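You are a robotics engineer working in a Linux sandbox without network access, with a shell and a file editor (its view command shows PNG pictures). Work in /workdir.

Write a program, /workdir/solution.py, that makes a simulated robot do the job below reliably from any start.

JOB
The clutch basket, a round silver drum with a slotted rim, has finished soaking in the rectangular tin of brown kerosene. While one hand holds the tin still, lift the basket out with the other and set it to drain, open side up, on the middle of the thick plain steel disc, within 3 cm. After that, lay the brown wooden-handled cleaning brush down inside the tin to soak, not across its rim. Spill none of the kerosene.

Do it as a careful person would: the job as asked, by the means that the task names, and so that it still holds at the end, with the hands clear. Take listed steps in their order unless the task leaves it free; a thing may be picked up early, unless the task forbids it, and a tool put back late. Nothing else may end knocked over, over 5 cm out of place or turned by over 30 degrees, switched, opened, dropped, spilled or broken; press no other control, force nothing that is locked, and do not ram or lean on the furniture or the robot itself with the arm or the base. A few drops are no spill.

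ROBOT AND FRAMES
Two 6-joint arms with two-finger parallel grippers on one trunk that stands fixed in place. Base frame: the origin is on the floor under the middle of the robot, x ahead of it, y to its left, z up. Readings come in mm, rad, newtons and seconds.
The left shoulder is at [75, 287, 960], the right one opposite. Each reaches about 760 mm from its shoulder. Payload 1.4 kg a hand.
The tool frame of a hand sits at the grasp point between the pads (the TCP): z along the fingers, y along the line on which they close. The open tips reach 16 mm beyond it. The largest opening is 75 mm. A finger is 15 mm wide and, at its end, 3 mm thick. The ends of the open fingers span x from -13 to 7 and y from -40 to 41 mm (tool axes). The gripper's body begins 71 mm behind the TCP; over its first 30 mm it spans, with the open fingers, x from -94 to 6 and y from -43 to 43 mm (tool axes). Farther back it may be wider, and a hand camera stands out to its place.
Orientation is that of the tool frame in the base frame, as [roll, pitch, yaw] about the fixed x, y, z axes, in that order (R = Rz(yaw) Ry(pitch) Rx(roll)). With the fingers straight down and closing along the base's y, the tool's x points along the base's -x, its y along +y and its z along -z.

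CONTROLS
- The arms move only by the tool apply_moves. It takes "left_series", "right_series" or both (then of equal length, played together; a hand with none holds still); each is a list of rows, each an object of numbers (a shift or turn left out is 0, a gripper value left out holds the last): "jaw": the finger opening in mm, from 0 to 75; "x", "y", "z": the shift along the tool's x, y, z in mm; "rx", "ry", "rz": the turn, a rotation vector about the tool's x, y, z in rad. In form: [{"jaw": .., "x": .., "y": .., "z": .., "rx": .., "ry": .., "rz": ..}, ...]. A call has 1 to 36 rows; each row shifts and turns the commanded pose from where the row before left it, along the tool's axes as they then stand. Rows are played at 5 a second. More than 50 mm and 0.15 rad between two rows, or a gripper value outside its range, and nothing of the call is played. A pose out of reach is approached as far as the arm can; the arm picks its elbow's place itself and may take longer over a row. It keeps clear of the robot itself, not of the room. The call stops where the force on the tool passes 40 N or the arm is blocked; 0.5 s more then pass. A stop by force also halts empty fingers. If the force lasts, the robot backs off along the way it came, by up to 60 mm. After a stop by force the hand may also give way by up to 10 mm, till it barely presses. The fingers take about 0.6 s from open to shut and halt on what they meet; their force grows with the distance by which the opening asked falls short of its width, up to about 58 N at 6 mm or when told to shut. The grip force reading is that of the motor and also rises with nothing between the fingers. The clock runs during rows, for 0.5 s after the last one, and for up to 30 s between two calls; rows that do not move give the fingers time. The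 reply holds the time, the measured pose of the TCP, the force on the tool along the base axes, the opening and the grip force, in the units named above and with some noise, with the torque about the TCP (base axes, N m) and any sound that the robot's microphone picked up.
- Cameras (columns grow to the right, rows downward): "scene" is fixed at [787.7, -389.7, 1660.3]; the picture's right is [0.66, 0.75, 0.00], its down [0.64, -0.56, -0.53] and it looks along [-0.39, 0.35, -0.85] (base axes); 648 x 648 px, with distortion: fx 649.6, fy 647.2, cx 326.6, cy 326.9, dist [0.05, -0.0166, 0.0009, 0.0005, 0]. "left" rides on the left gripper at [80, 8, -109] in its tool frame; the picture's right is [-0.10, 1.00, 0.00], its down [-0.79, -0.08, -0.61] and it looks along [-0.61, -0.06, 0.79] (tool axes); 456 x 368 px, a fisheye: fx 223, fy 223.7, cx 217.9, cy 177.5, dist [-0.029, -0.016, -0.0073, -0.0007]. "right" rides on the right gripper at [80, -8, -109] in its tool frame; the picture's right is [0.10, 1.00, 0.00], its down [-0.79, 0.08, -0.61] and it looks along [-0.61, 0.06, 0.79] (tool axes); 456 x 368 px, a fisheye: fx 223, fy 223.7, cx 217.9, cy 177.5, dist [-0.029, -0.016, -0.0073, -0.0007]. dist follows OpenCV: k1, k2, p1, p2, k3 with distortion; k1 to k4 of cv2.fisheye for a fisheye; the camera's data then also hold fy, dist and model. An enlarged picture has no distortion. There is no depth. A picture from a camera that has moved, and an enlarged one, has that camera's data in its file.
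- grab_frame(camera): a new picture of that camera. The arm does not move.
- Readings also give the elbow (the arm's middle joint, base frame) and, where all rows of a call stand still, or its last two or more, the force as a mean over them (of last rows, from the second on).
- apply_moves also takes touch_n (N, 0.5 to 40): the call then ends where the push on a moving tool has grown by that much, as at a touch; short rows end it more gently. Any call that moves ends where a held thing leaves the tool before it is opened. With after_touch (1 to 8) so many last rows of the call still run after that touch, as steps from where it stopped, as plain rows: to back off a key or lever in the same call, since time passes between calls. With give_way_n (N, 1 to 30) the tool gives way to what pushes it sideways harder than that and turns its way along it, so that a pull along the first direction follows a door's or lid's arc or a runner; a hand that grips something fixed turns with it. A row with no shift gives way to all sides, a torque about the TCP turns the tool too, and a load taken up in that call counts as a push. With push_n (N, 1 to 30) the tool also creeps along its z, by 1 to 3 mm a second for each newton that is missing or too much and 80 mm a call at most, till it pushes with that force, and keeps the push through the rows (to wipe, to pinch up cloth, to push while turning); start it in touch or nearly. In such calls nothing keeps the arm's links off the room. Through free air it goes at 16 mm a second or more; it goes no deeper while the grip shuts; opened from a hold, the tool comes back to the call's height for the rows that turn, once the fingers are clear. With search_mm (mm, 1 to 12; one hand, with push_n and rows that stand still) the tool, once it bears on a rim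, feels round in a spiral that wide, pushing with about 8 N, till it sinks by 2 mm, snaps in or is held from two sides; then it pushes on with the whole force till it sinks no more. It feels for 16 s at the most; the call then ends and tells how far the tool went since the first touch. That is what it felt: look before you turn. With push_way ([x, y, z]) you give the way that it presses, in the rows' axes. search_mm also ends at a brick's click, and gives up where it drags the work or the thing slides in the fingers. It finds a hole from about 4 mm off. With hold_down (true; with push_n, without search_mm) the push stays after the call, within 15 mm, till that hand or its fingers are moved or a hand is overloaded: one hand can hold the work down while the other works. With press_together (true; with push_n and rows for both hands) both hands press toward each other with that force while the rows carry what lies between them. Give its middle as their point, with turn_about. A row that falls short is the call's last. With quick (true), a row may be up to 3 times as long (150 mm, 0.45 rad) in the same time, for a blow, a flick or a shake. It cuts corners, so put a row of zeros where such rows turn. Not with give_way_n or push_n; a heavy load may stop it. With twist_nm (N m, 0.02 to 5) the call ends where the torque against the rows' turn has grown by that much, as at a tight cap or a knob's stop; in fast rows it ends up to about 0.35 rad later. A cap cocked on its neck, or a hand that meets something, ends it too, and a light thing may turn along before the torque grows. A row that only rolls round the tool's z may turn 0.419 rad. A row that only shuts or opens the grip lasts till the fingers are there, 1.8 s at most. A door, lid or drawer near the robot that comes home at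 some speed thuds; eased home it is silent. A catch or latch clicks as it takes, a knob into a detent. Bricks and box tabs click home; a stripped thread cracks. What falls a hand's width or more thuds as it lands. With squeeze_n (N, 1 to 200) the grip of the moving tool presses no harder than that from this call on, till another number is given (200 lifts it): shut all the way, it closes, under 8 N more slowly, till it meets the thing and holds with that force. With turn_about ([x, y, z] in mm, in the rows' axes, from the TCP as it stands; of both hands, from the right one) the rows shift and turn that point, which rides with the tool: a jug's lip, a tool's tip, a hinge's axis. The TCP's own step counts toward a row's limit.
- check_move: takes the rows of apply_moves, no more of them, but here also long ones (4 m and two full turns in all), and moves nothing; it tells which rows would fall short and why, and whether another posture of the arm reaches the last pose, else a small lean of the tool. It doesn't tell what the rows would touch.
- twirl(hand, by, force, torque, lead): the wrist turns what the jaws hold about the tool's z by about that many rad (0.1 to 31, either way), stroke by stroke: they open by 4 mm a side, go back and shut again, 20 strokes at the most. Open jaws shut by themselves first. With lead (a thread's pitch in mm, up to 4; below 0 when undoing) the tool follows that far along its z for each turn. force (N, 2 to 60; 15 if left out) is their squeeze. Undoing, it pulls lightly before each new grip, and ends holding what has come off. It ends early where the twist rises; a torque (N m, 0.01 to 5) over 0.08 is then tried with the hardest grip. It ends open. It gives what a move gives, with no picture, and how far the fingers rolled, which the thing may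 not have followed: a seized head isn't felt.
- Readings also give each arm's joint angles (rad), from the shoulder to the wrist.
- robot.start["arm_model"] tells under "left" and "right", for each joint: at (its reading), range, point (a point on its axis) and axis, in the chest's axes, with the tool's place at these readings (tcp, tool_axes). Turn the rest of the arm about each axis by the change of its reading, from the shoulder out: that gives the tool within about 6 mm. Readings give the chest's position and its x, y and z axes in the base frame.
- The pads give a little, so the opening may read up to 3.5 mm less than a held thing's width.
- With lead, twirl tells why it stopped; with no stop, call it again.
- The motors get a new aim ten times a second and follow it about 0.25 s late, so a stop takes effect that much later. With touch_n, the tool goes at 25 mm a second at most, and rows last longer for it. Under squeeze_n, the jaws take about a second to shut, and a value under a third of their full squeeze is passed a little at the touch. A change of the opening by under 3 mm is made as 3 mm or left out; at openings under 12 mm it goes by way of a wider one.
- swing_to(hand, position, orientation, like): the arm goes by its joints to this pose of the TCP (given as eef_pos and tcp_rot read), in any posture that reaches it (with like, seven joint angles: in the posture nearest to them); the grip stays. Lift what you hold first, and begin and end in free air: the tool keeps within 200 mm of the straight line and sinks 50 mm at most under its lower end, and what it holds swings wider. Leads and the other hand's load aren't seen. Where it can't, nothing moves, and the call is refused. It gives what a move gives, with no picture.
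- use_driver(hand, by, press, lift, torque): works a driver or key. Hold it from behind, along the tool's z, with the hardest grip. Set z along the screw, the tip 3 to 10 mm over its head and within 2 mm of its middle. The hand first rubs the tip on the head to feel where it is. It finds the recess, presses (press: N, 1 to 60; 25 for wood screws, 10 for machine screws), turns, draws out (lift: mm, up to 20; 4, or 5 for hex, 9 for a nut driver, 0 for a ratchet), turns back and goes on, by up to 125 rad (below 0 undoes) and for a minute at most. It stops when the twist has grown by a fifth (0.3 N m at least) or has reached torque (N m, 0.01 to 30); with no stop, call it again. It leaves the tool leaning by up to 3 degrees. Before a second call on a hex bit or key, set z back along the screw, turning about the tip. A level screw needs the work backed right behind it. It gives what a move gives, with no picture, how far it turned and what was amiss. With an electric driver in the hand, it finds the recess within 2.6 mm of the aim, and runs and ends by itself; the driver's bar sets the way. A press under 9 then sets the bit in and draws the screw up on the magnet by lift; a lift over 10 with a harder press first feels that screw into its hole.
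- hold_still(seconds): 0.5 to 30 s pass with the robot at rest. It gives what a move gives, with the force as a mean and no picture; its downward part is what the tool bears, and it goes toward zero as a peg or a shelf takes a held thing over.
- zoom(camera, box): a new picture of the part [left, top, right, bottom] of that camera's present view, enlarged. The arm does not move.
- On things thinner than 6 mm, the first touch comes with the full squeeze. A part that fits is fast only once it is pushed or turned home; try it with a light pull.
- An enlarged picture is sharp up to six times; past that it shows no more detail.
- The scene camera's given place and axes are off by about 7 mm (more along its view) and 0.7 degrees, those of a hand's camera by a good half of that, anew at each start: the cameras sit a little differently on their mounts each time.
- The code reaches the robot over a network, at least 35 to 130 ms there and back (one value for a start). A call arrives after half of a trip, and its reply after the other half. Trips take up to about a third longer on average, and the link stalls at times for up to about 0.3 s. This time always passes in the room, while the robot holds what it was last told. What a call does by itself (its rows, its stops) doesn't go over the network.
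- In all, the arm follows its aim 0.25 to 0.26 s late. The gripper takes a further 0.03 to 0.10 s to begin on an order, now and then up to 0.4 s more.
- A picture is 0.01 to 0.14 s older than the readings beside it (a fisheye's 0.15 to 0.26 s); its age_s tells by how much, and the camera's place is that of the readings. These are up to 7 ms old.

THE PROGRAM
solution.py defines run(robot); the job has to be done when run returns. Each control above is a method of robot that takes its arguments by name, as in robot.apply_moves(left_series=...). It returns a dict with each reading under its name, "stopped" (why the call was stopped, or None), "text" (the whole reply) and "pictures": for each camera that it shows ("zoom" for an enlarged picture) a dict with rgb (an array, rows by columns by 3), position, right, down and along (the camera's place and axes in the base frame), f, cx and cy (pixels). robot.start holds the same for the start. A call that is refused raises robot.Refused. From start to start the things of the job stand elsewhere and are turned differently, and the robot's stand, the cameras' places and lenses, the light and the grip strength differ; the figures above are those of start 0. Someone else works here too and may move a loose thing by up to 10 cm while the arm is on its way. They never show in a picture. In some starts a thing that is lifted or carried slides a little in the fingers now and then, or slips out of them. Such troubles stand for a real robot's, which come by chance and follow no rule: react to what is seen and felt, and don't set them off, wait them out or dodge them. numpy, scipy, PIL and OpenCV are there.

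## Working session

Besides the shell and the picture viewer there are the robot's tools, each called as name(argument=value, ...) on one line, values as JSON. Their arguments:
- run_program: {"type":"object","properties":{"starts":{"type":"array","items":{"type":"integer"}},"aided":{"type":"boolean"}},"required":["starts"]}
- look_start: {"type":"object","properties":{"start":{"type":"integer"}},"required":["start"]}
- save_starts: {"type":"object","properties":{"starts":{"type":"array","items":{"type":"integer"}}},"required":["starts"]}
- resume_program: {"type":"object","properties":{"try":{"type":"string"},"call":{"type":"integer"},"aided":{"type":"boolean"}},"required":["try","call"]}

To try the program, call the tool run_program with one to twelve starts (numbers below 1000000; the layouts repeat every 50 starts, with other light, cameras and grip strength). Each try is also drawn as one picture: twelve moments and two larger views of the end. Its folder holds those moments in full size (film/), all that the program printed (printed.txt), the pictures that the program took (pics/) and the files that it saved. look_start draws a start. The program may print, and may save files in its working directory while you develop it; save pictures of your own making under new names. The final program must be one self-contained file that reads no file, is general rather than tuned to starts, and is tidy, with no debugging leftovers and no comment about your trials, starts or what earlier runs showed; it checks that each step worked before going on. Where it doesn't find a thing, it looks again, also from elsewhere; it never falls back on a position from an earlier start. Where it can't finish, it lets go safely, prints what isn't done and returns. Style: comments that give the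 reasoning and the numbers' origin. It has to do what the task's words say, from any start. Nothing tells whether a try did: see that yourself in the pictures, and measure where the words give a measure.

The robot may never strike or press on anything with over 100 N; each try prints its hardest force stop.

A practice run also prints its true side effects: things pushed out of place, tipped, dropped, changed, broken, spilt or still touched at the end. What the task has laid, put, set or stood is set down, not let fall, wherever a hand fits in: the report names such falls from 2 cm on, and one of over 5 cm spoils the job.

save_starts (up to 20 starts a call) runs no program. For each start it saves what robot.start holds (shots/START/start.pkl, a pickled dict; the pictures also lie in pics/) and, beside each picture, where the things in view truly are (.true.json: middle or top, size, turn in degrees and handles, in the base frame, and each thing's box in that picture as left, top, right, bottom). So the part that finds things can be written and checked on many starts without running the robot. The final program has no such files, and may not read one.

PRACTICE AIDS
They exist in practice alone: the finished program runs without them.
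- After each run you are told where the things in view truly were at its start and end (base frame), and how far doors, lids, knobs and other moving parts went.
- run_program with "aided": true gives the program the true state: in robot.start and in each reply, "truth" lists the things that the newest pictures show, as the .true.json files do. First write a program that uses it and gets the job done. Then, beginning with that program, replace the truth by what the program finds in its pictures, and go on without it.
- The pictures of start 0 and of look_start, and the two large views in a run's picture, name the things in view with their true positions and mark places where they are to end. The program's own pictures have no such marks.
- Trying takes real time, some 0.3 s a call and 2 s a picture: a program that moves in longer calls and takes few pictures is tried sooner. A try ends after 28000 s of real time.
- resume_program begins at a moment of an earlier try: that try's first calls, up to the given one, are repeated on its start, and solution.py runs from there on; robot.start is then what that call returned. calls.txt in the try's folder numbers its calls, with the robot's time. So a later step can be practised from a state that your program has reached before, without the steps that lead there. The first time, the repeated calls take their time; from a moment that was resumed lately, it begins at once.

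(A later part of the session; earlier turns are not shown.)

```bash
cd /workdir && cat src/20_vision.py
```

```text
# --------------------------------------------------------------------------------- seeing

# Kinds of edge: a thin bright line; a step bright on its inner side; any step; a line or a step.
RIDGE, BRIGHT, ANY, EITHER = range(4)
# Points on a thing's edges, their outward normals, the kind of edge, and whether it is seen
# always (0), only from behind (-1) or only from the front (1).
Shape = namedtuple("Shape", "points normals kinds facing")
# How well a shape fits (0 to 1), its pose, and the true pose of the hand that saw it.
Sighting = namedtuple("Sighting", "merit pose tool")
# How a thing can come to rest: its top's height, its pitch, what it is on or in if that is not
# the bench, and by how much it must fit better than the usual ways to be believed.
Rest = namedtuple("Rest", "height pitch support handicap", defaults=(0, None, 0))
MISHAP = 0.1                            # the handicap of the unlikely; a true fit gains 0.2 or more


def make_shape(rows):
    points, normals, kinds, facing = map(np.array, zip(*rows))
    return Shape(points.astype(float), normals.astype(float), kinds, facing)


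def radial(degrees):
    return np.array([np.cos(np.radians(degrees)), np.sin(np.radians(degrees)), 0.0])


@functools.lru_cache
def tin_shape(kerosene_depth):
    """The rim, and the dark kerosene's edge on those walls whose inner side is seen.

    The near rim is a bright line. The far one is only the end of the wall behind it, and so
    foreshortened in a hand's picture that it takes the kerosene's edge to fix the distance.
    """
    (a, b), corner = TIN_HALF, 9.0
    rim = [(np.sign(out) * (a - corner, b - corner, 0) + corner * out, out)
           for out in map(radial, (45, 135, 225, 315))]
    for sign in (-1, 1):
        rim += [((sign * a, y, 0), (sign, 0, 0)) for y in np.linspace(corner - b, b - corner, 25)]
        rim += [((x, sign * b, 0), (0, sign, 0)) for x in np.linspace(corner - a, a - corner, 21)]
    rows = []
    for point, out in np.array(rim):
        rows += [(point, out, RIDGE, 1), (point + 0.8 * out + (0, 0, 0.8), out, EITHER, -1),
                 (point - 2.2 * out - (0, 0, TIN_HEIGHT - kerosene_depth), -out, BRIGHT, 1)]
    return make_shape(rows)


def basket_shape():
    """The tabs' tops. Only their far edges count: a near one has the tab's side behind it."""
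    rows, (inner, outer) = [], TAB_RADII
    for tab in TAB_ANGLES:
        for out in map(radial, tab + np.array([-6, 0, 6])):
            rows += [(outer * out, out, BRIGHT, -1), (inner * out, -out, BRIGHT, -1)]
        for sign, z in itertools.product((-1, 1), (0, -2)):
            end = tab + 8.5 * sign
            rows.append((radial(end) * (inner + outer) / 2 + (0, 0, z), radial(end + 90 * sign),
                         BRIGHT, -1))
    # The dark bore in the hub tells the basket from the disc, which is as wide as its rim.
    rows += [(10.8 * out - (0, 0, 19), -out, BRIGHT, 0) for out in map(radial, range(0, 360, 30))]
    return make_shape(rows)


def disc_shape():
    """The edge of its polished top, which is brighter than the bench in any light."""
    ring = map(radial, range(0, 360, 5))
    return make_shape([(DISC_RADIUS * out, out, BRIGHT, 0) for out in ring])


def brush_shape():
    """Outline of handle and ferrule: the upper edge all round, the lower one where it shows."""
    rows = []
    for profile, top in ((HANDLE_PROFILE, 0), (FERRULE_PROFILE, 1)):
        for (a, b), side in itertools.product(zip(profile, profile[1:]), (-1, 1)):
            length = np.linalg.norm(b - a)
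            out = np.array([a[1] - b[1], side * (b[0] - a[0]), 0]) / length
            count = int(length / 4) + 1
            for part in (np.arange(count) + 0.5) / count:
                x, y = a + (b - a) * part
                rows += [((x, side * y, top), out, ANY, 0),
                         ((x, side * y, -top - HANDLE_THICKNESS), out, ANY, 1)]
    # The hanging hole and the ferrule's two bright bands fix the place along the brush.
    rows += [(2.8 * out - (73.4, 0, 0), -out, BRIGHT, 0) for out in map(radial, range(0, 360, 45))]
    rows += [((x, y, 2.2), (1, 0, 0), RIDGE, 0) for x in (50.3, 74) for y in range(-24, 25, 6)]
    return make_shape(rows)


def spread(level=0.0, height=0.0, tilt=0.0, yaw=0.0):
    """How far a pose may be off (mm and degrees). Each column is a nudge of one deviation."""
    return np.diag([level, level, height, *np.radians([tilt, tilt, yaw])])


class View:
    """A picture with its camera. A hand's camera is put where that hand truly is."""

    def __init__(self, picture, hand=None):
        self.picture, self.hand = picture, hand
        self.camera = shift(*picture["position"])
        self.camera[:3, :3] = np.transpose([picture[k] for k in ("right", "down", "along")])
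        self.tool, self.doubt = self.camera, spread(height=12)  # the scene camera's error
        rgb = picture["rgb"].astype(np.float32)
        # In logarithms an edge's strength does not depend on the light or the colour cast.
        self.colour = cv2.GaussianBlur(np.log(rgb + 20), (0, 0), 0.7)
        self.open = np.ones(rgb.shape[:2], np.uint8)
        if hand:
            self.tool, self.doubt = hand.pose, hand.doubt
            self.camera = hand.pose @ inverse(hand.read) @ self.camera
            self.hide_gripper()
        self.open = cv2.erode(self.open, np.ones((7, 7)), borderValue=0)

    def hide(self, points):
        """Leave out what lies behind the hull of these points."""
        outline = cv2.convexHull(self.project(points).round().astype(np.int32))
        cv2.fillConvexPoly(self.open, outline, 0)

    def hide_gripper(self):
        """Leave out the fisheye's black corners, the fingers and the gripper's body."""
        rows, columns = np.indices(self.open.shape)
        self.open[np.hypot(columns - self.picture["cx"], rows - self.picture["cy"])
                  > 0.99 * self.picture["f"]] = 0
        spheres = hand_spheres(self.hand.opening)
        finger = spheres[spheres[:, 2] > -70, :3]
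        self.hide(place(self.tool, spheres[(spheres[:, 2] < -70) & (spheres[:, 0] < 10), :3]))
        for side in (-1, 1):
            outer = finger[finger[:, 1] * side > 0]
            pad = outer * (1, 0, 1) + (0, side * self.hand.opening / 2, 0)
            self.hide(place(self.tool, np.r_[outer, pad]))

    def project(self, points):
        picture = self.picture
        x, y, z = np.moveaxis((points - self.camera[:3, 3]) @ self.camera[:3, :3], -1, 0)
        if picture.get("model") == "fisheye":
            radius = np.hypot(x, y) + 1e-9
            theta = np.minimum(np.arctan2(radius, z), 1.3)      # the polynomial folds back later
            scale = theta * np.polyval([*picture["dist"][::-1], 1], theta ** 2) / radius
            x, y = x * scale, y * scale
        else:
            x, y = x / np.maximum(z, 1), y / np.maximum(z, 1)
            k1, k2, p1, p2, k3 = picture.get("dist", np.zeros(5))
            square = np.minimum(x * x + y * y, 1.5)
            scale = np.polyval([k3, k2, k1, 1], square)
            x, y = (x * scale + 2 * p1 * x * y + p2 * (square + 2 * x * x),
                    y * scale + 2 * p2 * x * y + p1 * (square + 2 * y * y))
        return np.stack([picture["f"] * x + picture["cx"],
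                         picture.get("fy", picture["f"]) * y + picture["cy"]], -1)

    def shows(self, points, tin=None):
        """Which points are in the picture and hidden neither by the gripper nor by the tin."""
        shown = sample(self.open, self.project(points), cv2.BORDER_CONSTANT) > 0
        if tin is not None:
            # Follow the sight line up to the rim's height: it must not pass through a wall.
            sight = self.camera[:3, 3] - points
            part = np.clip((tin[2, 3] + 2 - points[..., 2]) / np.maximum(sight[..., 2], 1), 0, 1)
            start, height = beside_tin(tin, points)
            for share in (0.33, 0.67, 1):
                level = beside_tin(tin, points + sight * (share * part)[..., None])[0]
                shown &= (height > -3) | (level * np.sign(start) > 3)
        return shown


def sample(image, pixels, border=cv2.BORDER_REPLICATE):
    grid = np.float32(pixels).reshape(-1, pixels.shape[-2], 2)
    values = cv2.remap(image, grid, None, cv2.INTER_LINEAR, borderMode=border)
    return values.reshape(pixels.shape[:-1] + image.shape[2:])


def edge_responses(colour_at):
    """Strength of each kind of edge, from the colours at offsets (px) along its normal."""
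    def grey(colour):
        return (colour[..., 1] + colour[..., 2]) / 2    # kerosene is dark in green and blue
    change = colour_at(-1) - colour_at(1)
    step = grey(change)
    flanks = np.maximum(grey(colour_at(-2.5)), grey(colour_at(2.5)))
    # A rim may be barely brighter than its wall; the step behind it helps then.
    ridge = 1.5 * (grey(colour_at(0)) - flanks) + 0.25 * np.abs(step)
    # Brown wood can be as bright as the grey bench: red against blue tells them apart.
    tinted = 0.6 * np.abs(step) + 1.5 * np.abs(change[..., 0] - change[..., 2])
    return ridge, step, tinted, np.maximum(ridge, tinted)


def find_edges(view, pixels, across, kinds, reach):
    """Offset (px) and strength (0 to 1) of the best edge within reach across each point."""
    offsets = np.arange(-reach, reach + 0.1, 0.5)
    response = np.choose(kinds[:, None], edge_responses(
        lambda k: sample(view.colour, pixels[:, None] + (offsets + k)[:, None] * across[:, None])))
    response = response * np.exp(-0.5 * (offsets / (1.2 * reach)) ** 2)
    rows, peak = np.arange(len(pixels)), np.clip(response.argmax(1), 1, len(offsets) - 2)
    a, b, c = (response[rows, peak + k] for k in (-1, 0, 1))
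    fraction = np.clip((c - a) / np.maximum(2 * (2 * b - a - c), 1e-6), -1, 1)
    return offsets[peak] + 0.5 * fraction, np.clip(b / 0.3, 0, 1)


def track(view, shape, guess, doubt, amounts, tin):
    """Pull a shape onto the picture's edges, looking less far in each round.

    A nudge of the thing and one about the TCP, for the hand's error, are both solved for, in
    amounts of their doubts. These decide which of the two takes up what is seen. The tin's pose
    tells what its walls hide; it is None where the shape is the tin's own.
    """
    tcp, score, seen = view.tool[:3, 3], 0.0, 0.0
    for reach in (12, 9, 6, 4, 3, 2, 2):
        nudges = doubt @ amounts
        pose = nudge(nudge(guess, nudges[:6], guess[:3, 3]), nudges[6:], tcp)
        points, normals = place(pose, shape.points), shape.normals @ pose[:3, :3].T
        sight = view.camera[:3, 3] - points
        front = (sight * normals).sum(1) / np.linalg.norm(sight, axis=1)
        turned_to_us = shape.facing * (front - 0.1) >= 0
        used = turned_to_us & view.shows(points, pose if tin is None else tin)
        seen = used.sum() / turned_to_us.sum()
        if used.sum() < 12:
            return amounts, 0.0, 0.0
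        points, normals = points[used], normals[used]
        pixels = view.project(points)
        slopes = np.stack([view.project(points + axis) - pixels for axis in np.eye(3)], -1)
        along = np.einsum("nij,nj->ni", slopes, np.cross(normals, pose[:3, 2]))
        across = along[:, ::-1] * (1, -1) / (np.linalg.norm(along, axis=1)[:, None] + 1e-9)
        gain = np.einsum("ni,nij->nj", across, slopes)
        outward = np.where((gain * normals).sum(1) < 0, -1, 1)[:, None]
        across, gain = across * outward, gain * outward
        offsets, strength = find_edges(view, pixels, across, shape.kinds[used], reach)
        jacobian = np.c_[gain, np.cross(points - pose[:3, 3], gain),
                         gain, np.cross(points - tcp, gain)] @ doubt
        step = np.zeros(len(amounts))
        for _ in range(4):
            # Stray edges lose their weight; neighbouring points are not independent, hence / 3.
            misses = offsets - jacobian @ step
            weights = strength / (1 + (4 * misses / reach) ** 2) ** 2 / max(0.7, reach / 4) ** 2 / 3
            step = np.linalg.solve(jacobian.T @ (jacobian * weights[:, None]) + np.eye(len(step)),
                                   jacobian.T @ (weights * offsets) - amounts)
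        amounts = amounts + step
        # An edge may be missed by a pixel, and by the 0.8 mm to which the shapes are known.
        slack = np.hypot(1, 0.8 * np.linalg.norm(gain, axis=1))
        score = np.mean(strength * np.exp(-((offsets - jacobian @ step) / slack) ** 2))
    # Seen from afar and edge-on, an outline shrinks to some pixels and would fit any clutter.
    outline = view.project(place(pose, shape.points[used] * (1, 1, 0)))
    size = cv2.contourArea(cv2.convexHull(np.float32(outline)))
    return amounts, score * min(size / 1000, 1), seen


def fit(view, shape, guess, thing_doubt, tin=None, tries=1):
    """Best of some tracks from scattered starts. Straying far from the guess costs merit.

    The last starts lie round the best so far, which may have one side on a wrong edge.
    """
    doubt = block_diag(thing_doubt, view.doubt)
    scatter = np.random.default_rng(0).normal(size=(tries, doubt.shape[1]))
    scatter[0] = 0
    best, best_merit = None, -np.inf
    for number, start in enumerate(scatter):
        start = best + 0.5 * start if number > 0.7 * tries else 0.85 * start
        amounts, score, seen = track(view, shape, guess, doubt, start, tin)
        merit = score * np.sqrt(seen) - 0.002 * amounts @ amounts   # 0.02 at three deviations
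        if merit > best_merit:
            best, best_merit = amounts, merit
    nudges = doubt @ best
    tool = inverse(nudge(np.eye(4), nudges[6:], view.tool[:3, 3])) @ view.tool
    return Sighting(best_merit, nudge(guess, nudges[:6], guess[:3, 3]), tool)


def best_of(sightings):
    return max(sightings, key=lambda sighting: sighting.merit)


def search(view, shape, height, yaws, area, tin):
    """The six likeliest poses of a level thing with its top at this height, anywhere in the area.

    The picture is redrawn as seen from above on that level, where the outline has its true
    size; its edges then vote for each place on a 2.5 mm grid and each yaw.
    """
    cell = 2.5
    margin = int(np.linalg.norm(shape.points, axis=1).max() / cell) + 2
    (x0, x1), (y0, y1) = area
    xs = x0 + cell * np.arange(-margin, (x1 - x0) // cell + margin, 0.5)
    ys = y0 + cell * np.arange(-margin, (y1 - y0) // cell + margin, 0.5)
    plane = np.stack([*np.meshgrid(xs, ys), np.full((len(ys), len(xs)), height)], -1)
    top = sample(view.colour, view.project(plane))
    shown = view.shows(plane[::2, ::2], tin)
    grid = np.moveaxis(np.indices(top.shape[:2], np.float32)[::-1], 0, -1)
    responses = [edge_responses(lambda k: sample(top, grid + np.float32(k * radial(way)[:2])))
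                 for way in range(0, 360, 20)]
    votes = {}
    for way, kind in itertools.product(range(18), set(shape.kinds)):
        # Taking off the response along the edge keeps clutter from voting for everything.
        along = np.maximum(responses[(way + 4) % 18][kind], responses[(way + 14) % 18][kind])
        strength = np.clip((responses[way][kind] - np.maximum(along, 0)) / 0.25, 0, 1)
        strength = cv2.dilate(np.float32(strength), np.ones((5, 5)))[::2, ::2]
        votes[way, kind] = np.where(shown, strength, np.float32(0.25))
    level = shape.points[:, 2] > -1
    rows, columns = np.subtract(shown.shape, 2 * margin)
    best, best_yaw = np.zeros((rows, columns), np.float32), np.zeros((rows, columns))
    for yaw in yaws:
        steps = np.rint(place(turn(z=yaw), shape.points[level]) / cell).astype(int) + margin
        normals = place(turn(z=yaw), shape.normals[level])
        ways = np.rint(np.degrees(np.arctan2(normals[:, 1], normals[:, 0])) / 20).astype(int) % 18
        total = sum(votes[way, kind][j:j + rows, i:i + columns]
                    for (i, j, _), way, kind in zip(steps, ways, shape.kinds[level]))
        best_yaw[total > best] = yaw
        best = np.maximum(best, total)
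    poses = []
    for _ in range(6):
        j, i = np.unravel_index(best.argmax(), best.shape)
        poses.append(shift(x0 + i * cell, y0 + j * cell, height) @ turn(z=best_yaw[j, i]))
        cv2.circle(best, (int(i), int(j)), 8, 0, -1)
    return poses


class Thing:
    """A thing of the job: what it looks like, and its pose as last seen."""

    def __init__(self, name, shape, rests, period, sure, bulk=None, leanings=None):
        self.name, self.shape, self.rests = name, shape, rests
        self.period = period            # it looks the same after a turn by so many degrees
        self.sure = sure                # a merit that clutter does not reach
        self.bulk = bulk                # for what is carried: points whose hull holds all of it
        self.leanings = leanings        # gives the poses in which it can lean on a tin
        self.pose, self.lost = None, True

    def spot(self, view, area, tin):
        """The best sighting of the thing: on the bench within an area, or on another thing."""
        facing = 0 if self.pose is None else heading(self.pose)
        yaws = facing + np.arange(-self.period / 2, self.period / 2, 4)
        # One track finds its way from about a degree off; a hand's tilt is unsure both ways.
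        tries = 10 + int(10 * np.degrees(view.doubt[3, 3]) ** 2)
        sightings = []
        for height, pitch, support, handicap in self.rests:
            where = area
            if support:
                if not overlap(area, around(support.pose, 60)):
                    continue
                where = around(support.pose, 60)
            found = search(view, self.shape, height, yaws, where, tin)
            guesses = [(pose, tries // 10) for pose in found]
            if self.pose is not None and (not support or apart(self.pose, support.pose) < 60):
                guesses.append((shift(*self.pose[:2, 3], height) @ turn(z=facing), tries))
            # What leans or floats does so at no exact angle.
            doubt = spread(8, 4, 3, 3) if abs(pitch) > 2 else spread(level=8, yaw=3)
            for guess, count in guesses:
                sighting = fit(view, self.shape, guess @ turn(y=pitch), doubt, tin, count)
                sightings.append(self.charged(sighting, handicap))
        best = best_of(sightings)
        if self.bulk is not None and best.merit < self.sure + 0.15:
            return best_of([best, self.spot_leaning(view, best.pose, tin)])
        return best

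    def spot_leaning(self, view, roughly, tin):
        """A thing that has fallen may lean in any way: try it as last seen, and on other things."""
        guesses, known = [roughly], self.pose is not None and lean(self.pose) > 10
        if known:
            guesses.append(self.pose)
        if self.leanings:
            # From a hand, low down, clutter fits too many of the poses against the tin.
            quick = [fit(view, self.shape, pose, spread(8, 5, 5, 4), tin)
                     for pose in self.leanings(roughly, None if view.hand else tin)]
            guesses += [seen.pose for seen in sorted(quick, key=lambda seen: -seen.merit)[:8]]
        fits = (fit(view, self.shape, pose, spread(8, 10, 7, 4), tin, 30) for pose in guesses)
        return best_of(self.charged(sighting, 0 if known else MISHAP) for sighting in fits)

    def charged(self, sighting, handicap):
        """Things are seldom moved, and clutter offers many other places: those must fit better.

        The cameras disagree by up to 30 mm and 10 degrees, so that much is no move.
        """
        stayed = (self.pose is not None and apart(sighting.pose, self.pose) < 30
                  and angle(sighting.pose, self.pose) < 20)
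        return sighting._replace(merit=sighting.merit - (handicap if stayed else MISHAP))


def leaning_baskets(roughly, tin):
    """The basket with one edge on the ground, and its underside on the disc or against the tin."""
    def tipped(tilt):
        return turn(y=-tilt) @ shift(BASKET_RADIUS, 0, BASKET_HEIGHT)
    yaws, depth = (0, 10, 20), TIN_HEIGHT - TIN_FLOOR
    # On the disc's edge it leans by about 15 degrees, wherever it seems to be.
    for way, foot, yaw in itertools.product(range(0, 360, 45), (43, 55, 67), yaws):
        on_bench = shift(*roughly[:2, 3], BENCH_Z) @ turn(z=way)
        yield on_bench @ shift(-foot) @ tipped(15) @ turn(z=yaw)
    for wall, outside, tilt, along, yaw in itertools.product(
            range(0 if tin is None else 4), (0, 180), range(15, 56, 10), range(-60, 61, 20), yaws):
        foot = min(depth / np.sin(np.radians(tilt)), 2 * BASKET_RADIUS) * np.cos(np.radians(tilt))
        if outside or abs(along) < TIN_HALF[1 - wall % 2] - BASKET_RADIUS + 5:
            at_wall = tin @ turn(z=90 * wall) @ shift(TIN_HALF[wall % 2], along, -depth)
            yield at_wall @ turn(z=outside) @ shift(-foot) @ tipped(tilt) @ turn(z=yaw)


def job_things():
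    """The tin, the basket, the disc and the brush, none of them found yet.

    Each is taken as seen at a merit between what its own edges give (0.45 and more) and what
    tools and stains on the bench can give for its shape (0.17 to 0.35).
    """
    rim, disc_top = BENCH_Z + TIN_HEIGHT, BENCH_Z + DISC_HEIGHT
    tin = Thing("tin", tin_shape(KEROSENE_DEPTH), [Rest(rim)], period=180, sure=0.4)
    disc = Thing("disc", disc_shape(), [Rest(disc_top)], period=1, sure=0.3)

    ring = np.array([radial(way) for way in range(0, 360, 20)])
    bulk = np.r_[ring * (TAB_RADII[1] + 3), ring * (BASKET_RADIUS + 3) - (0, 0, BASKET_HEIGHT)]
    rests = [Rest(BENCH_Z + TIN_FLOOR + BASKET_HEIGHT),     # in the tin or on the bench
             Rest(disc_top + BASKET_HEIGHT, 0, disc)]
    basket = Thing("basket", basket_shape(), rests, period=30, sure=0.38, bulk=bulk,
                   leanings=leaning_baskets)

    bulk = np.r_[BRUSH_OUTLINE, BRUSH_OUTLINE - (0, 0, BRUSH_HEIGHT)]
    rests = [Rest(BENCH_Z + BRUSH_HEIGHT, -1),              # the ferrule lifts its head a little
             Rest(BENCH_Z + 27, -7, tin),                   # soaking: the head floats
             Rest(rim + BRUSH_HEIGHT, 0, tin, MISHAP),      # across the rim
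             Rest(rim - 15, 22, tin, MISHAP),               # its handle on the rim
             Rest(rim - 32, -21, tin, MISHAP)]              # its head on the rim
    brush = Thing("brush", brush_shape(), rests, period=360, sure=0.36, bulk=bulk)
    return tin, basket, disc, brush
```

```bash
cd /workdir && sed -n 1,330p src/40_job.py
```

```text
# ------------------------------------------------------------------------------- planning

# Openings in mm. The tin's wall and the tabs are under 5 mm thick and the handle is 22 mm wide,
# which leaves 12 mm or more on each side; inside the tin the fingers only just let go.
WALL_OPENING, TAB_OPENING, HANDLE_OPENING, TIN_OPENING = 40, 30, 56, 30
BRUSH_DIP = 10                          # degrees; its head is then 35 mm lower than its end


def choose(hand, options, former=None, loyalty=0):
    """The first pose of the best option (merit, pose, later poses) that the hand can follow.

    Merits count like mm of room. A stretched arm costs up to 10. The former choice gains by
    the loyalty, so that the hand does not waver between two that are about as good.
    """
    def rank(option):
        same = loyalty and apart(option[1], former) < 8 and angle(option[1], former) < 4
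        return option[0] + loyalty * same
    best, best_merit = None, -np.inf
    eases = {}                          # many options share a pose, which is tried only once
    for merit, (_, first, *later) in sorted(((rank(option), option) for option in options),
                                            key=lambda ranked: -ranked[0]):
        if merit <= best_merit:
            break
        ease = 1.0
        for pose in (first, *later):
            if ease > 0 and id(pose) not in eases:
                eases[id(pose)] = hand.ease(pose)
                if pose is first and eases[id(pose)] > 0 and not hand.ease(hand.over(pose)):
                    eases[id(pose)] = 0.0
            ease = min(ease, eases.get(id(pose), 0.0))
        if ease > 0 and merit - 10 * (1 - ease) > best_merit:
            best, best_merit = first, merit - 10 * (1 - ease)
    if best is None:
        raise OutOfReach(f"the {hand.name} hand does not reach that far")
    return best


def wall_grasps(tin):
    """Pinches of the tin's left wall, 26 mm deep.

    Set 50 mm short of the wall's middle and tilted by about 37 degrees, the gripper's body
    stays 15 mm from the rising basket.
    """
    quarters = round(-heading(tin) / 90)
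    wall = tin @ turn(z=90 * quarters) @ shift(-50, TIN_HALF[(quarters + 1) % 2], -10)
    return [(-abs(tilt - 37), wall @ pointing(tilt), raised(wall, 50) @ pointing(tilt))
            for tilt in range(25, 50, 3)]


def tab_pinches(basket, tin):
    """Pinches of one tab of the rim, fingertips on the basket's floor.

    The basket is wider than the jaws open, so it hangs from one side and only a deep grip
    keeps it level. The less the hand is tilted, the better its camera sees into the tin.
    """
    options = []
    for tab, facing, tilt in itertools.product(TAB_ANGLES, (90, -90), range(26, 57, 3)):
        pose = (basket @ turn(z=tab) @ shift(np.mean(TAB_RADII), 0, -TAB_HEIGHT) @ turn(z=facing)
                @ standing(tilt))
        room = room_round(pose, TAB_OPENING, tin) if abs(azimuth(pose)) < 80 else 0
        if room > 2:
            # Room counts twice up to 8 mm, which is twice what the cameras get wrong.
            merit = min(room, 8) + min(room, 12) - 0.2 * lean(pose) - 0.03 * abs(azimuth(pose))
            options.append((merit, pose))
    return options


def basket_grasps(basket, disc, tin, other_tool):
    """Those pinches that pass the other hand, with a way to the disc."""
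    options, (*_, halfway, top) = [], way_out(basket, tin)
    for merit, pose in tab_pinches(basket, tin):
        held = inverse(pose) @ basket
        above, lifted = shift(*35 * basket[:3, 2]) @ pose, halfway @ inverse(held)
        if min(room_between(pose, other_tool), room_between(lifted, other_tool)) > 20:
            # The scene camera may have seen the disc up to 25 mm too near.
            for farther in (0, 25):
                ends = disc_placings(top @ inverse(held), held, shift(farther) @ disc, tin)
                options += [(merit + farther / 5, pose, above, lifted, *end) for _, *end in ends]
    return options


def way_out(basket, tin):
    """Poses that take the basket up, level and clear of everything.

    It leaves the tin near the middle. The first steps are short: the arm sags as it takes
    the weight and has to learn it.
    """
    end = levelled(basket)
    end[2, 3] = CLEAR_Z + 6
    if beside_tin(tin, basket[:3, 3])[0] < 0:
        end[:2, 3] = tin[:2, 3] - (2, 6)
    way = []
    for part in (0.1, 0.25, 0.5, 0.75, 1):
        way.append(between(basket, end, part))
        way[-1][:2, 3] = between(basket, end, min(2 * part, 1))[:2, 3]
    return way


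def disc_placings(tool, held, disc, tin):
    """Tool poses that stand the held basket on the middle of the disc, the less turned the better.

    The soft wrist swings 5 mm forward as the disc takes the weight, so they lie that far back.
    """
    on_disc = shift(*disc[:3, 3]) @ turn(z=heading(tool @ held)) @ shift(z=BASKET_HEIGHT)
    options = []
    for yaw in range(-60, 61, 20):
        pose = on_disc @ turn(z=yaw) @ inverse(held)
        pose = shift(*-5 * radial(azimuth(pose))) @ pose
        if room_round(pose, TAB_OPENING, tin) > 10:
            options.append((-0.2 * abs(yaw), pose, raised(pose, 50)))
    return options


def tin_placings(held, tin):
    """Ways into the tin for the held brush, the roomier the better; each begins at its entry.

    The brush (204 mm) goes into the tin (166 x 205 mm inside) only near a diagonal. It is held
    head down and ends with its bristles 6 mm from a corner's walls and 3 mm over the floor.
    The hand's camera has to see the tin: tilted by over 40 degrees it would look past it, and
    a brush that points back at it would hide it.
    """
    if held[0, 0] > 0:
        return []
    inside, underside = TIN_HALF - 1.3, BRUSH_OUTLINE - (0, 0, BRUSH_HEIGHT)
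    options = []
    for yaw, mirror, end in itertools.product((55, 58, 61), (1, -1), (0, 180)):
        slope = turn(z=end + mirror * yaw) @ turn(y=BRUSH_DIP)
        corner, outline = np.sign(slope[:2, 0]), place(slope, underside)
        toward_corner = outline[:, :2] * corner
        berth = shift(*corner * (inside - 6 - toward_corner.max(0)),
                      TIN_FLOOR + 3 - TIN_HEIGHT - outline[:, 2].min())
        pose = tin @ berth @ slope @ inverse(held)
        room = room_round(pose, TIN_OPENING, tin)
        if room > 1 and abs(azimuth(pose)) < 100 and lean(pose) < 40:
            handle_gap = (2 * inside - 6 - np.ptp(toward_corner, axis=0)).min()
            entry = shift(*-way_in(pose @ held).sum(0)) @ pose
            options.append((min(room, 8) + 0.7 * handle_gap, entry, raised(entry, 55), pose))
    return options


def way_in(brush):
    """The three shifts that take the dipped brush from its entry into its berth.

    It enters well short of the corner, where only its head is below the rim. Going forward
    then takes the handle's end over the near wall, so each end has all of the slack in turn.
    The bristles may have met the corner by then and would jam there, so it draws back a little.
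    """
    along = radial(heading(brush))
    return np.array([28 * along, -5 * along, (0, 0, -49)])


def bench_placings(held, tin):
    """Tool poses that lay the brush down left of the tin, turned for a grasp that fits into it.

    That is 480 mm ahead, where the wrist turns farthest either way. All rank below the tin.
    """
    options = []
    for y, yaw in itertools.product((260, 330), range(-115, -30, 15)):
        pose = shift(480, tin[1, 3] + y, BENCH_Z + BRUSH_HEIGHT) @ turn(z=yaw) @ inverse(held)
        if abs(azimuth(pose)) < 120 and room_round(pose, HANDLE_OPENING, tin) > 15:
            options.append((-0.1 * abs(yaw + 55) - 0.02 * y, pose))
    return options


def handle_grasps(brush, tin):
    """Grasps across the brush's handle, with a way into the tin or else to a better place.

    Only a hand that faces along the brush, with the right tilt, gets down into the tin. The
    hand may come at the handle askew where it must: the closing jaws turn the light brush.
    """
    options, tilts = [], (8, 14, 20, 26, 31, 36, 41, 47)
    for x, facing, tilt in itertools.product((-30, -40, -50, -20), (0, 180), tilts):
        spot, tool = shift(x, 0, -BRUSH_HEIGHT), turn(z=facing) @ standing(tilt)
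        held = inverse(spot @ tool)
        ends = tin_placings(held, tin) + bench_placings(held, tin)
        for skew in (0, -15, 15, -30, 30, -40, 40):
            pose = brush @ spot @ turn(z=skew) @ tool
            swings_free = skew == 0 or tin_gap(tin, place(pose @ held, BRUSH_OUTLINE)).min() > 15
            if (abs(azimuth(pose)) < 120 and swings_free
                    and room_round(pose, HANDLE_OPENING, tin) > 4):
                # The handle is widest at -30 mm, and the camera sees the brush best at 26 degrees.
                merit = -0.015 * skew ** 2 - 0.05 * abs(x + 30) - 0.007 * (tilt - 26) ** 2
                options += [(merit + end_merit, pose, *end) for end_merit, *end in ends]
    return options


# -------------------------------------------------------------------------------- the job

class Job:
    """The left hand holds the tin and lays the brush in; the right hand moves the basket."""

    def __init__(self, robot):
        self.robot = robot
        self.left, self.right = Hand(robot, "left"), Hand(robot, "right")
        self.tin, self.basket, self.disc, self.brush = job_things()

    # Looking

    def picture(self, camera):
        return self.robot.grab_frame(camera=camera)["pictures"][camera]

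    def view(self, hand, picture):
        """The view of a hand's camera, less what the thing in its fingers hides."""
        view = View(picture, hand)
        if hand.carried:
            view.hide(place(hand.pose @ hand.held, hand.carried.bulk))
        return view

    def spot(self, thing, view, area):
        if thing is not self.tin:
            return thing.spot(view, area, self.tin.pose)
        drained = self.basket.pose is not None and not self.at_tin(self.basket)
        thing.shape = tin_shape(KEROSENE_DEPTH - drained * KEROSENE_DROP)
        return thing.spot(view, area, None)

    def at_tin(self, thing):
        return beside_tin(self.tin.pose, thing.pose[:3, 3])[0] < 0

    def recognise(self, hand, thing, picture):
        """Seek a thing up to 130 mm from where it was last seen: someone may have moved it."""
        sighting = self.spot(thing, self.view(hand, picture), around(thing.pose, 130))
        if sighting.merit > thing.sure:
            hand.correct(sighting.tool)
            thing.pose = sighting.pose
        return sighting.merit > thing.sure

    def glance(self, hand, thing):
        """Whether a thing is seen in a new picture; with it, the hand's own error is seen."""
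        picture = self.picture(hand.name)
        if hand.carried:
            self.see_held(hand, picture)
        if thing is not self.tin and self.at_tin(thing):
            self.recognise(hand, self.tin, picture)     # its wide rim shows that error best
        return self.recognise(hand, thing, picture)

    def look(self, hand, thing):
        """See a thing anew from close by, else from farther back and from the hand's own side."""
        here = hand.pose
        seen = self.glance(hand, thing)
        for back, aside in ((70, 0), (30, 110)):
            away = shift(*-back * radial(azimuth(here))) @ shift(0, hand.side * aside, 40)
            other = hand.over(away @ hand.over(here))
            if not seen and hand.ease(other):
                hand.doubt = hand.FIRST_DOUBT
                hand.travel(other, within=np.inf)
                seen = self.glance(hand, thing)
        thing.lost = not seen
        if thing.lost:
            raise Trouble(f"the {thing.name} is not where it was seen")
        if apart(hand.pose, here) > 25:
            hand.travel(here)

    def see_held(self, hand, picture):
        """Measure how the carried thing lies: it can slide along the pads and swivel on them."""
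        def fit_at(along):
            lying = hand.pose @ hand.held @ shift(along)
            return fit(view, hand.carried.shape, lying, spread(), self.tin.pose, 40)
        view, axes = View(picture, hand), hand.pose[:3, :3]
        view.doubt = block_diag(axes, axes) * [5, 3, 5, *np.radians([1.5, 4, 1.5])]
        sighting, sure = fit_at(0), 0.25        # low, as the fingers hide half of it
        if sighting.merit < sure and hand.carried is self.brush:
            sighting = best_of(map(fit_at, range(-45, 46, 15)))     # anywhere along its handle
        if sighting.merit > sure:
            hand.held = inverse(sighting.tool) @ sighting.pose

    def survey(self, hand):
        """Views of the bench: from the scene camera, then with the hand at other places."""
        yield View(self.picture("scene"))
        for x, y, z in ((330, 330, 1000), (330, 100, 1000), (450, 100, 930), (470, 350, 930)):
            hand.travel(shift(x, hand.side * y, z) @ pointing(5), within=np.inf)
            yield self.view(hand, self.picture(hand.name))
            yield View(self.picture("scene"))

    def need(self, hand, *things):
        """Look all over the bench for those things that are not yet found, or lost."""
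        for thing in things:
            if thing.lost:
                sightings = (self.spot(thing, view, WORK_AREA) for view in self.survey(hand))
                seen = next((seen for seen in sightings if seen.merit > thing.sure), None)
                if seen is None:
                    raise Trouble(f"the {thing.name} is nowhere to be seen")
                thing.pose, thing.lost = seen.pose, False

    # Moving

    def come_over(self, hand, thing, plan):
        """Come down toward a planned pose at a thing, looking at each stage; returns the pose.

        Each look gives a new plan. If that differs by much, the hand starts again from above.
        """
        goal, stage = choose(hand, plan()), 0
        for looks in range(1, 9):
            viewpoints, before = hand.viewpoints(goal), thing.pose
            hand.travel(viewpoints[stage])
            self.look(hand, thing)
            former, moved_along = goal, thing.pose @ inverse(before) @ goal
            goal = choose(hand, plan(), moved_along, loyalty=3 * looks)
            stage = 0 if apart(goal, former) > 15 or angle(goal, former) > 8 else stage + 1
            if stage == len(viewpoints):
                return goal
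        raise Trouble(f"the {thing.name} is seen somewhere else at each look")

    def pick(self, hand, thing, grasp, widest, feel):
        """Grip just above what the fingertips feel under them: the height seen is 4 mm unsure.

        Both things are held far from their middle, so it takes the full squeeze.
        """
        up = thing.pose[:3, 2]
        if lean(thing.pose) > 10:
            hand.lower(shift(*35 * up) @ grasp)
        hand.lower(shift(*6 * up) @ grasp)
        if feel:
            grasp = raised(grasp, hand.touch_down(grasp) + 1)
        hand.step_to(grasp, 40)
        hand.grip(200, widest)
        hand.carried, hand.held = thing, inverse(hand.pose) @ thing.pose
        hand.way_back = [grasp]

    def let_go(self, hand, opening):
        """Open, and draw back to see how the thing has come to rest."""
        thing = hand.carried
        thing.pose = hand.pose @ hand.held
        hand.release(opening)
        hand.move(raised(hand.pose, 40), 60)        # straight up while among walls or tabs
        hand.move(hand.over(hand.pose), 80, within=5)
        self.look(hand, thing)

    def set_down(self, hand, goal, opening):
        hand.lower(raised(goal, 30))
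```

```bash
cd /workdir && sed -n 330,800p src/40_job.py
```

```text
        hand.lower(raised(goal, 30))
        with contextlib.suppress(Trouble):      # what has slid down in the fingers touches early
            hand.lower(raised(goal, 10))
        hand.touch_down(goal)
        self.let_go(hand, opening)

    def put_back(self, hand):
        """Return the carried thing by the way that it was lifted."""
        hand.travel(hand.way_back[0])
        for pose in hand.way_back[1:-1]:
            hand.lower(pose)
        self.set_down(hand, hand.way_back[-1], TAB_OPENING)

    # The basket

    def hold_tin(self):
        hand = self.left
        self.need(hand, self.tin)
        hand.jaws(WALL_OPENING)
        grasp = self.come_over(hand, self.tin, lambda: wall_grasps(self.tin.pose))
        hand.lower(grasp)
        hand.grip(20, widest=9)             # 20 N hold the thin wall without bending it
        return True

    def basket_on_disc(self):
        basket, disc = self.basket.pose, self.disc.pose
        # 20 mm, as 10 of the 30 mm allowed are kept for what the cameras get wrong.
        return apart(basket, disc) < 20 and abs(basket[2, 3] - disc[2, 3] - BASKET_HEIGHT) < 8

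    def centre_basket(self):
        """A basket that has fallen against the right wall leaves no room for a finger there.

        The left hand slides it back by its free side.
        """
        hand, basket = self.left, self.basket
        self.leave_tin()
        self.need(hand, basket)
        hand.jaws(TAB_OPENING)
        grasp = self.come_over(hand, basket, lambda: tab_pinches(basket.pose, self.tin.pose))
        self.pick(hand, basket, grasp, widest=10, feel=lean(basket.pose) < 10)
        with contextlib.suppress(Trouble):      # however far it gets, it stays in the tin
            hand.move(shift(*self.tin.pose[:2, 3] - basket.pose[:2, 3]) @ grasp, 30, within=5)
        self.let_go(hand, TAB_OPENING)
        return apart(basket.pose, self.tin.pose) < 15

    def lift_basket(self):
        hand, basket = self.right, self.basket
        self.need(hand, self.disc, basket)
        if self.at_tin(basket) and not self.left.shut:
            self.achieve(self.left, self.hold_tin, tries=4)
        hand.jaws(TAB_OPENING)
        try:
            grasp = self.come_over(hand, basket, lambda: basket_grasps(
                basket.pose, self.disc.pose, self.tin.pose, self.left.pose))
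        except OutOfReach:
            if not self.at_tin(basket) or apart(basket.pose, self.tin.pose) < 10:
                raise
            self.clear(hand)
            self.achieve(self.left, self.centre_basket, tries=3)
            return
        if self.basket_on_disc():
            return
        # A basket that leans after a fall would slide away under a touch.
        self.pick(hand, basket, grasp, widest=10, feel=lean(basket.pose) < 10)
        *way, top = [pose @ inverse(hand.held) for pose in way_out(basket.pose, self.tin.pose)]
        for pose in (*way, hand.over(top, 0)):
            hand.move(pose, 60, within=4)
            hand.way_back.insert(0, pose)
        if self.at_tin(basket):
            self.robot.hold_still(seconds=2)        # the kerosene runs off into the tin

    def drain_basket(self):
        hand, disc = self.right, self.disc
        if not hand.carried:
            self.lift_basket()
        if hand.carried:
            self.need(hand, disc)
            goal = self.come_over(hand, disc, lambda: disc_placings(
                hand.pose, hand.held, disc.pose, self.tin.pose))
            self.set_down(hand, goal, TAB_OPENING)
            # The basket hides a disc that is right under it. One that was moved at the last
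            # moment shows beside it, and is within 50 mm if it still bears the basket.
            view = View(self.picture(hand.name), hand)
            view.hide(place(self.basket.pose, self.basket.bulk))
            sighting = self.spot(disc, view, around(self.basket.pose, 50))
            if sighting.merit > disc.sure:
                disc.pose = sighting.pose
        return self.basket_on_disc()

    def leave_tin(self):
        hand = self.left
        hand.release(WALL_OPENING)
        hand.move(hand.over(hand.pose), 80, within=5)
        self.need(hand, self.tin)
        self.look(hand, self.tin)
        return True

    # The brush

    def brush_in_tin(self):
        """Whether both ends of the brush are inside the walls and well below the rim."""
        ends = place(self.brush.pose, [(HANDLE_PROFILE[0, 0], 0, 0), (FERRULE_PROFILE[1, 0], 0, 0)])
        level, height = beside_tin(self.tin.pose, ends)
        return level.max() < 10 and height.max() < -15

    def lift_brush(self):
        hand, brush = self.left, self.brush
        hand.jaws(HANDLE_OPENING)
        grasp = self.come_over(hand, brush, lambda: handle_grasps(brush.pose, self.tin.pose))
        if self.brush_in_tin():
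            return
        self.pick(hand, brush, grasp, widest=32, feel=brush.pose[2, 3] < BENCH_Z + 20)
        # The jaws have turned the handle straight and drawn it into their middle.
        skew = (azimuth(hand.pose) - heading(brush.pose) + 90) % 180 - 90
        gripped = shift(inverse(hand.held)[0, 3])
        hand.held = hand.held @ gripped @ turn(z=skew) @ inverse(gripped)
        hand.held[1, 3] = 0
        hand.move(hand.over(hand.way_back[0]), 80, within=5)
        hand.way_back.insert(0, hand.pose)
        self.see_held(hand, self.picture(hand.name))

    def lay_brush(self):
        """Into the tin; if this grasp does not allow that, onto the bench to be taken anew."""
        hand, tin = self.left, self.tin
        try:
            entry = self.come_over(hand, tin, lambda: tin_placings(hand.held, tin.pose))
        except OutOfReach:
            goal = choose(hand, bench_placings(hand.held, tin.pose))
            hand.travel(hand.over(goal))
            self.set_down(hand, goal, HANDLE_OPENING)
            return
        forward, back, down = way_in(entry @ hand.held)
        hand.lower(entry)
        hand.step_to(shift(*forward) @ entry, 30)
        came = forward * (difference(entry, hand.pose)[:3] @ forward) / (forward @ forward)
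        hand.step_to(shift(*came + back) @ entry, 30)
        hand.lower(shift(*came + back + down) @ entry)
        self.let_go(hand, TIN_OPENING)

    def soak_brush(self):
        hand = self.left
        self.need(hand, self.tin)
        if not hand.carried:
            self.need(hand, self.brush)
            if not self.brush_in_tin():
                self.lift_brush()
        if hand.carried:
            self.lay_brush()
        return self.brush_in_tin()

    # Trying, and giving up

    def achieve(self, hand, step, tries):
        """Repeat a step till it reports its goal met; each try goes on from how things are."""
        reason = "it did not end where it should"
        for _ in range(tries):
            try:
                if step():
                    return
            except Trouble as trouble:
                reason = str(trouble)
                print(f"Trying again: {reason}")
                self.back_off(hand)
                if hand.carried and isinstance(trouble, OutOfReach):
                    with contextlib.suppress(Trouble):
                        self.put_back(hand)         # so that it can be grasped another way
        raise Trouble(reason)

    def back_off(self, hand):
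        """Rise clear, keeping what is still carried. What has slipped out lies about below."""
        dropped = None if hand.grips() else hand.carried
        with contextlib.suppress(Trouble):
            if dropped:
                dropped.pose = hand.pose @ hand.held
            if dropped or hand.shut and not hand.carried:
                hand.release(min(hand.opening + 25, 75))
            hand.move(hand.over(hand.pose), 80, within=8)
        if dropped:
            with contextlib.suppress(Trouble):
                self.look(hand, dropped)

    def clear(self, hand):
        """Put back what is still carried, let go, and take the hand out of the way."""
        with contextlib.suppress(Trouble):
            if hand.carried:
                self.put_back(hand)
        with contextlib.suppress(Trouble):
            if hand.shut:
                hand.release(WALL_OPENING)
            hand.travel(shift(280, hand.side * 220, 1010) @ pointing(0), within=np.inf)


def run(robot):
    job = Job(robot)
    left_to_do = "the basket is not on the disc and the brush is not in the tin"
    try:
        job.need(job.left, job.tin, job.brush)
        job.need(job.right, job.disc, job.basket)
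        job.achieve(job.right, job.drain_basket, tries=10)
        left_to_do = "the brush is not in the tin"
        job.clear(job.right)
        job.achieve(job.left, job.leave_tin, tries=3)
        job.achieve(job.left, job.soak_brush, tries=12)
        print("Done: the basket drains on the disc and the brush soaks in the tin.")
    except Exception as trouble:            # whatever it is, the hands have to let go safely
        print(f"Not done: {left_to_do} ({trouble}).")
        job.clear(job.right)
    job.clear(job.left)
```

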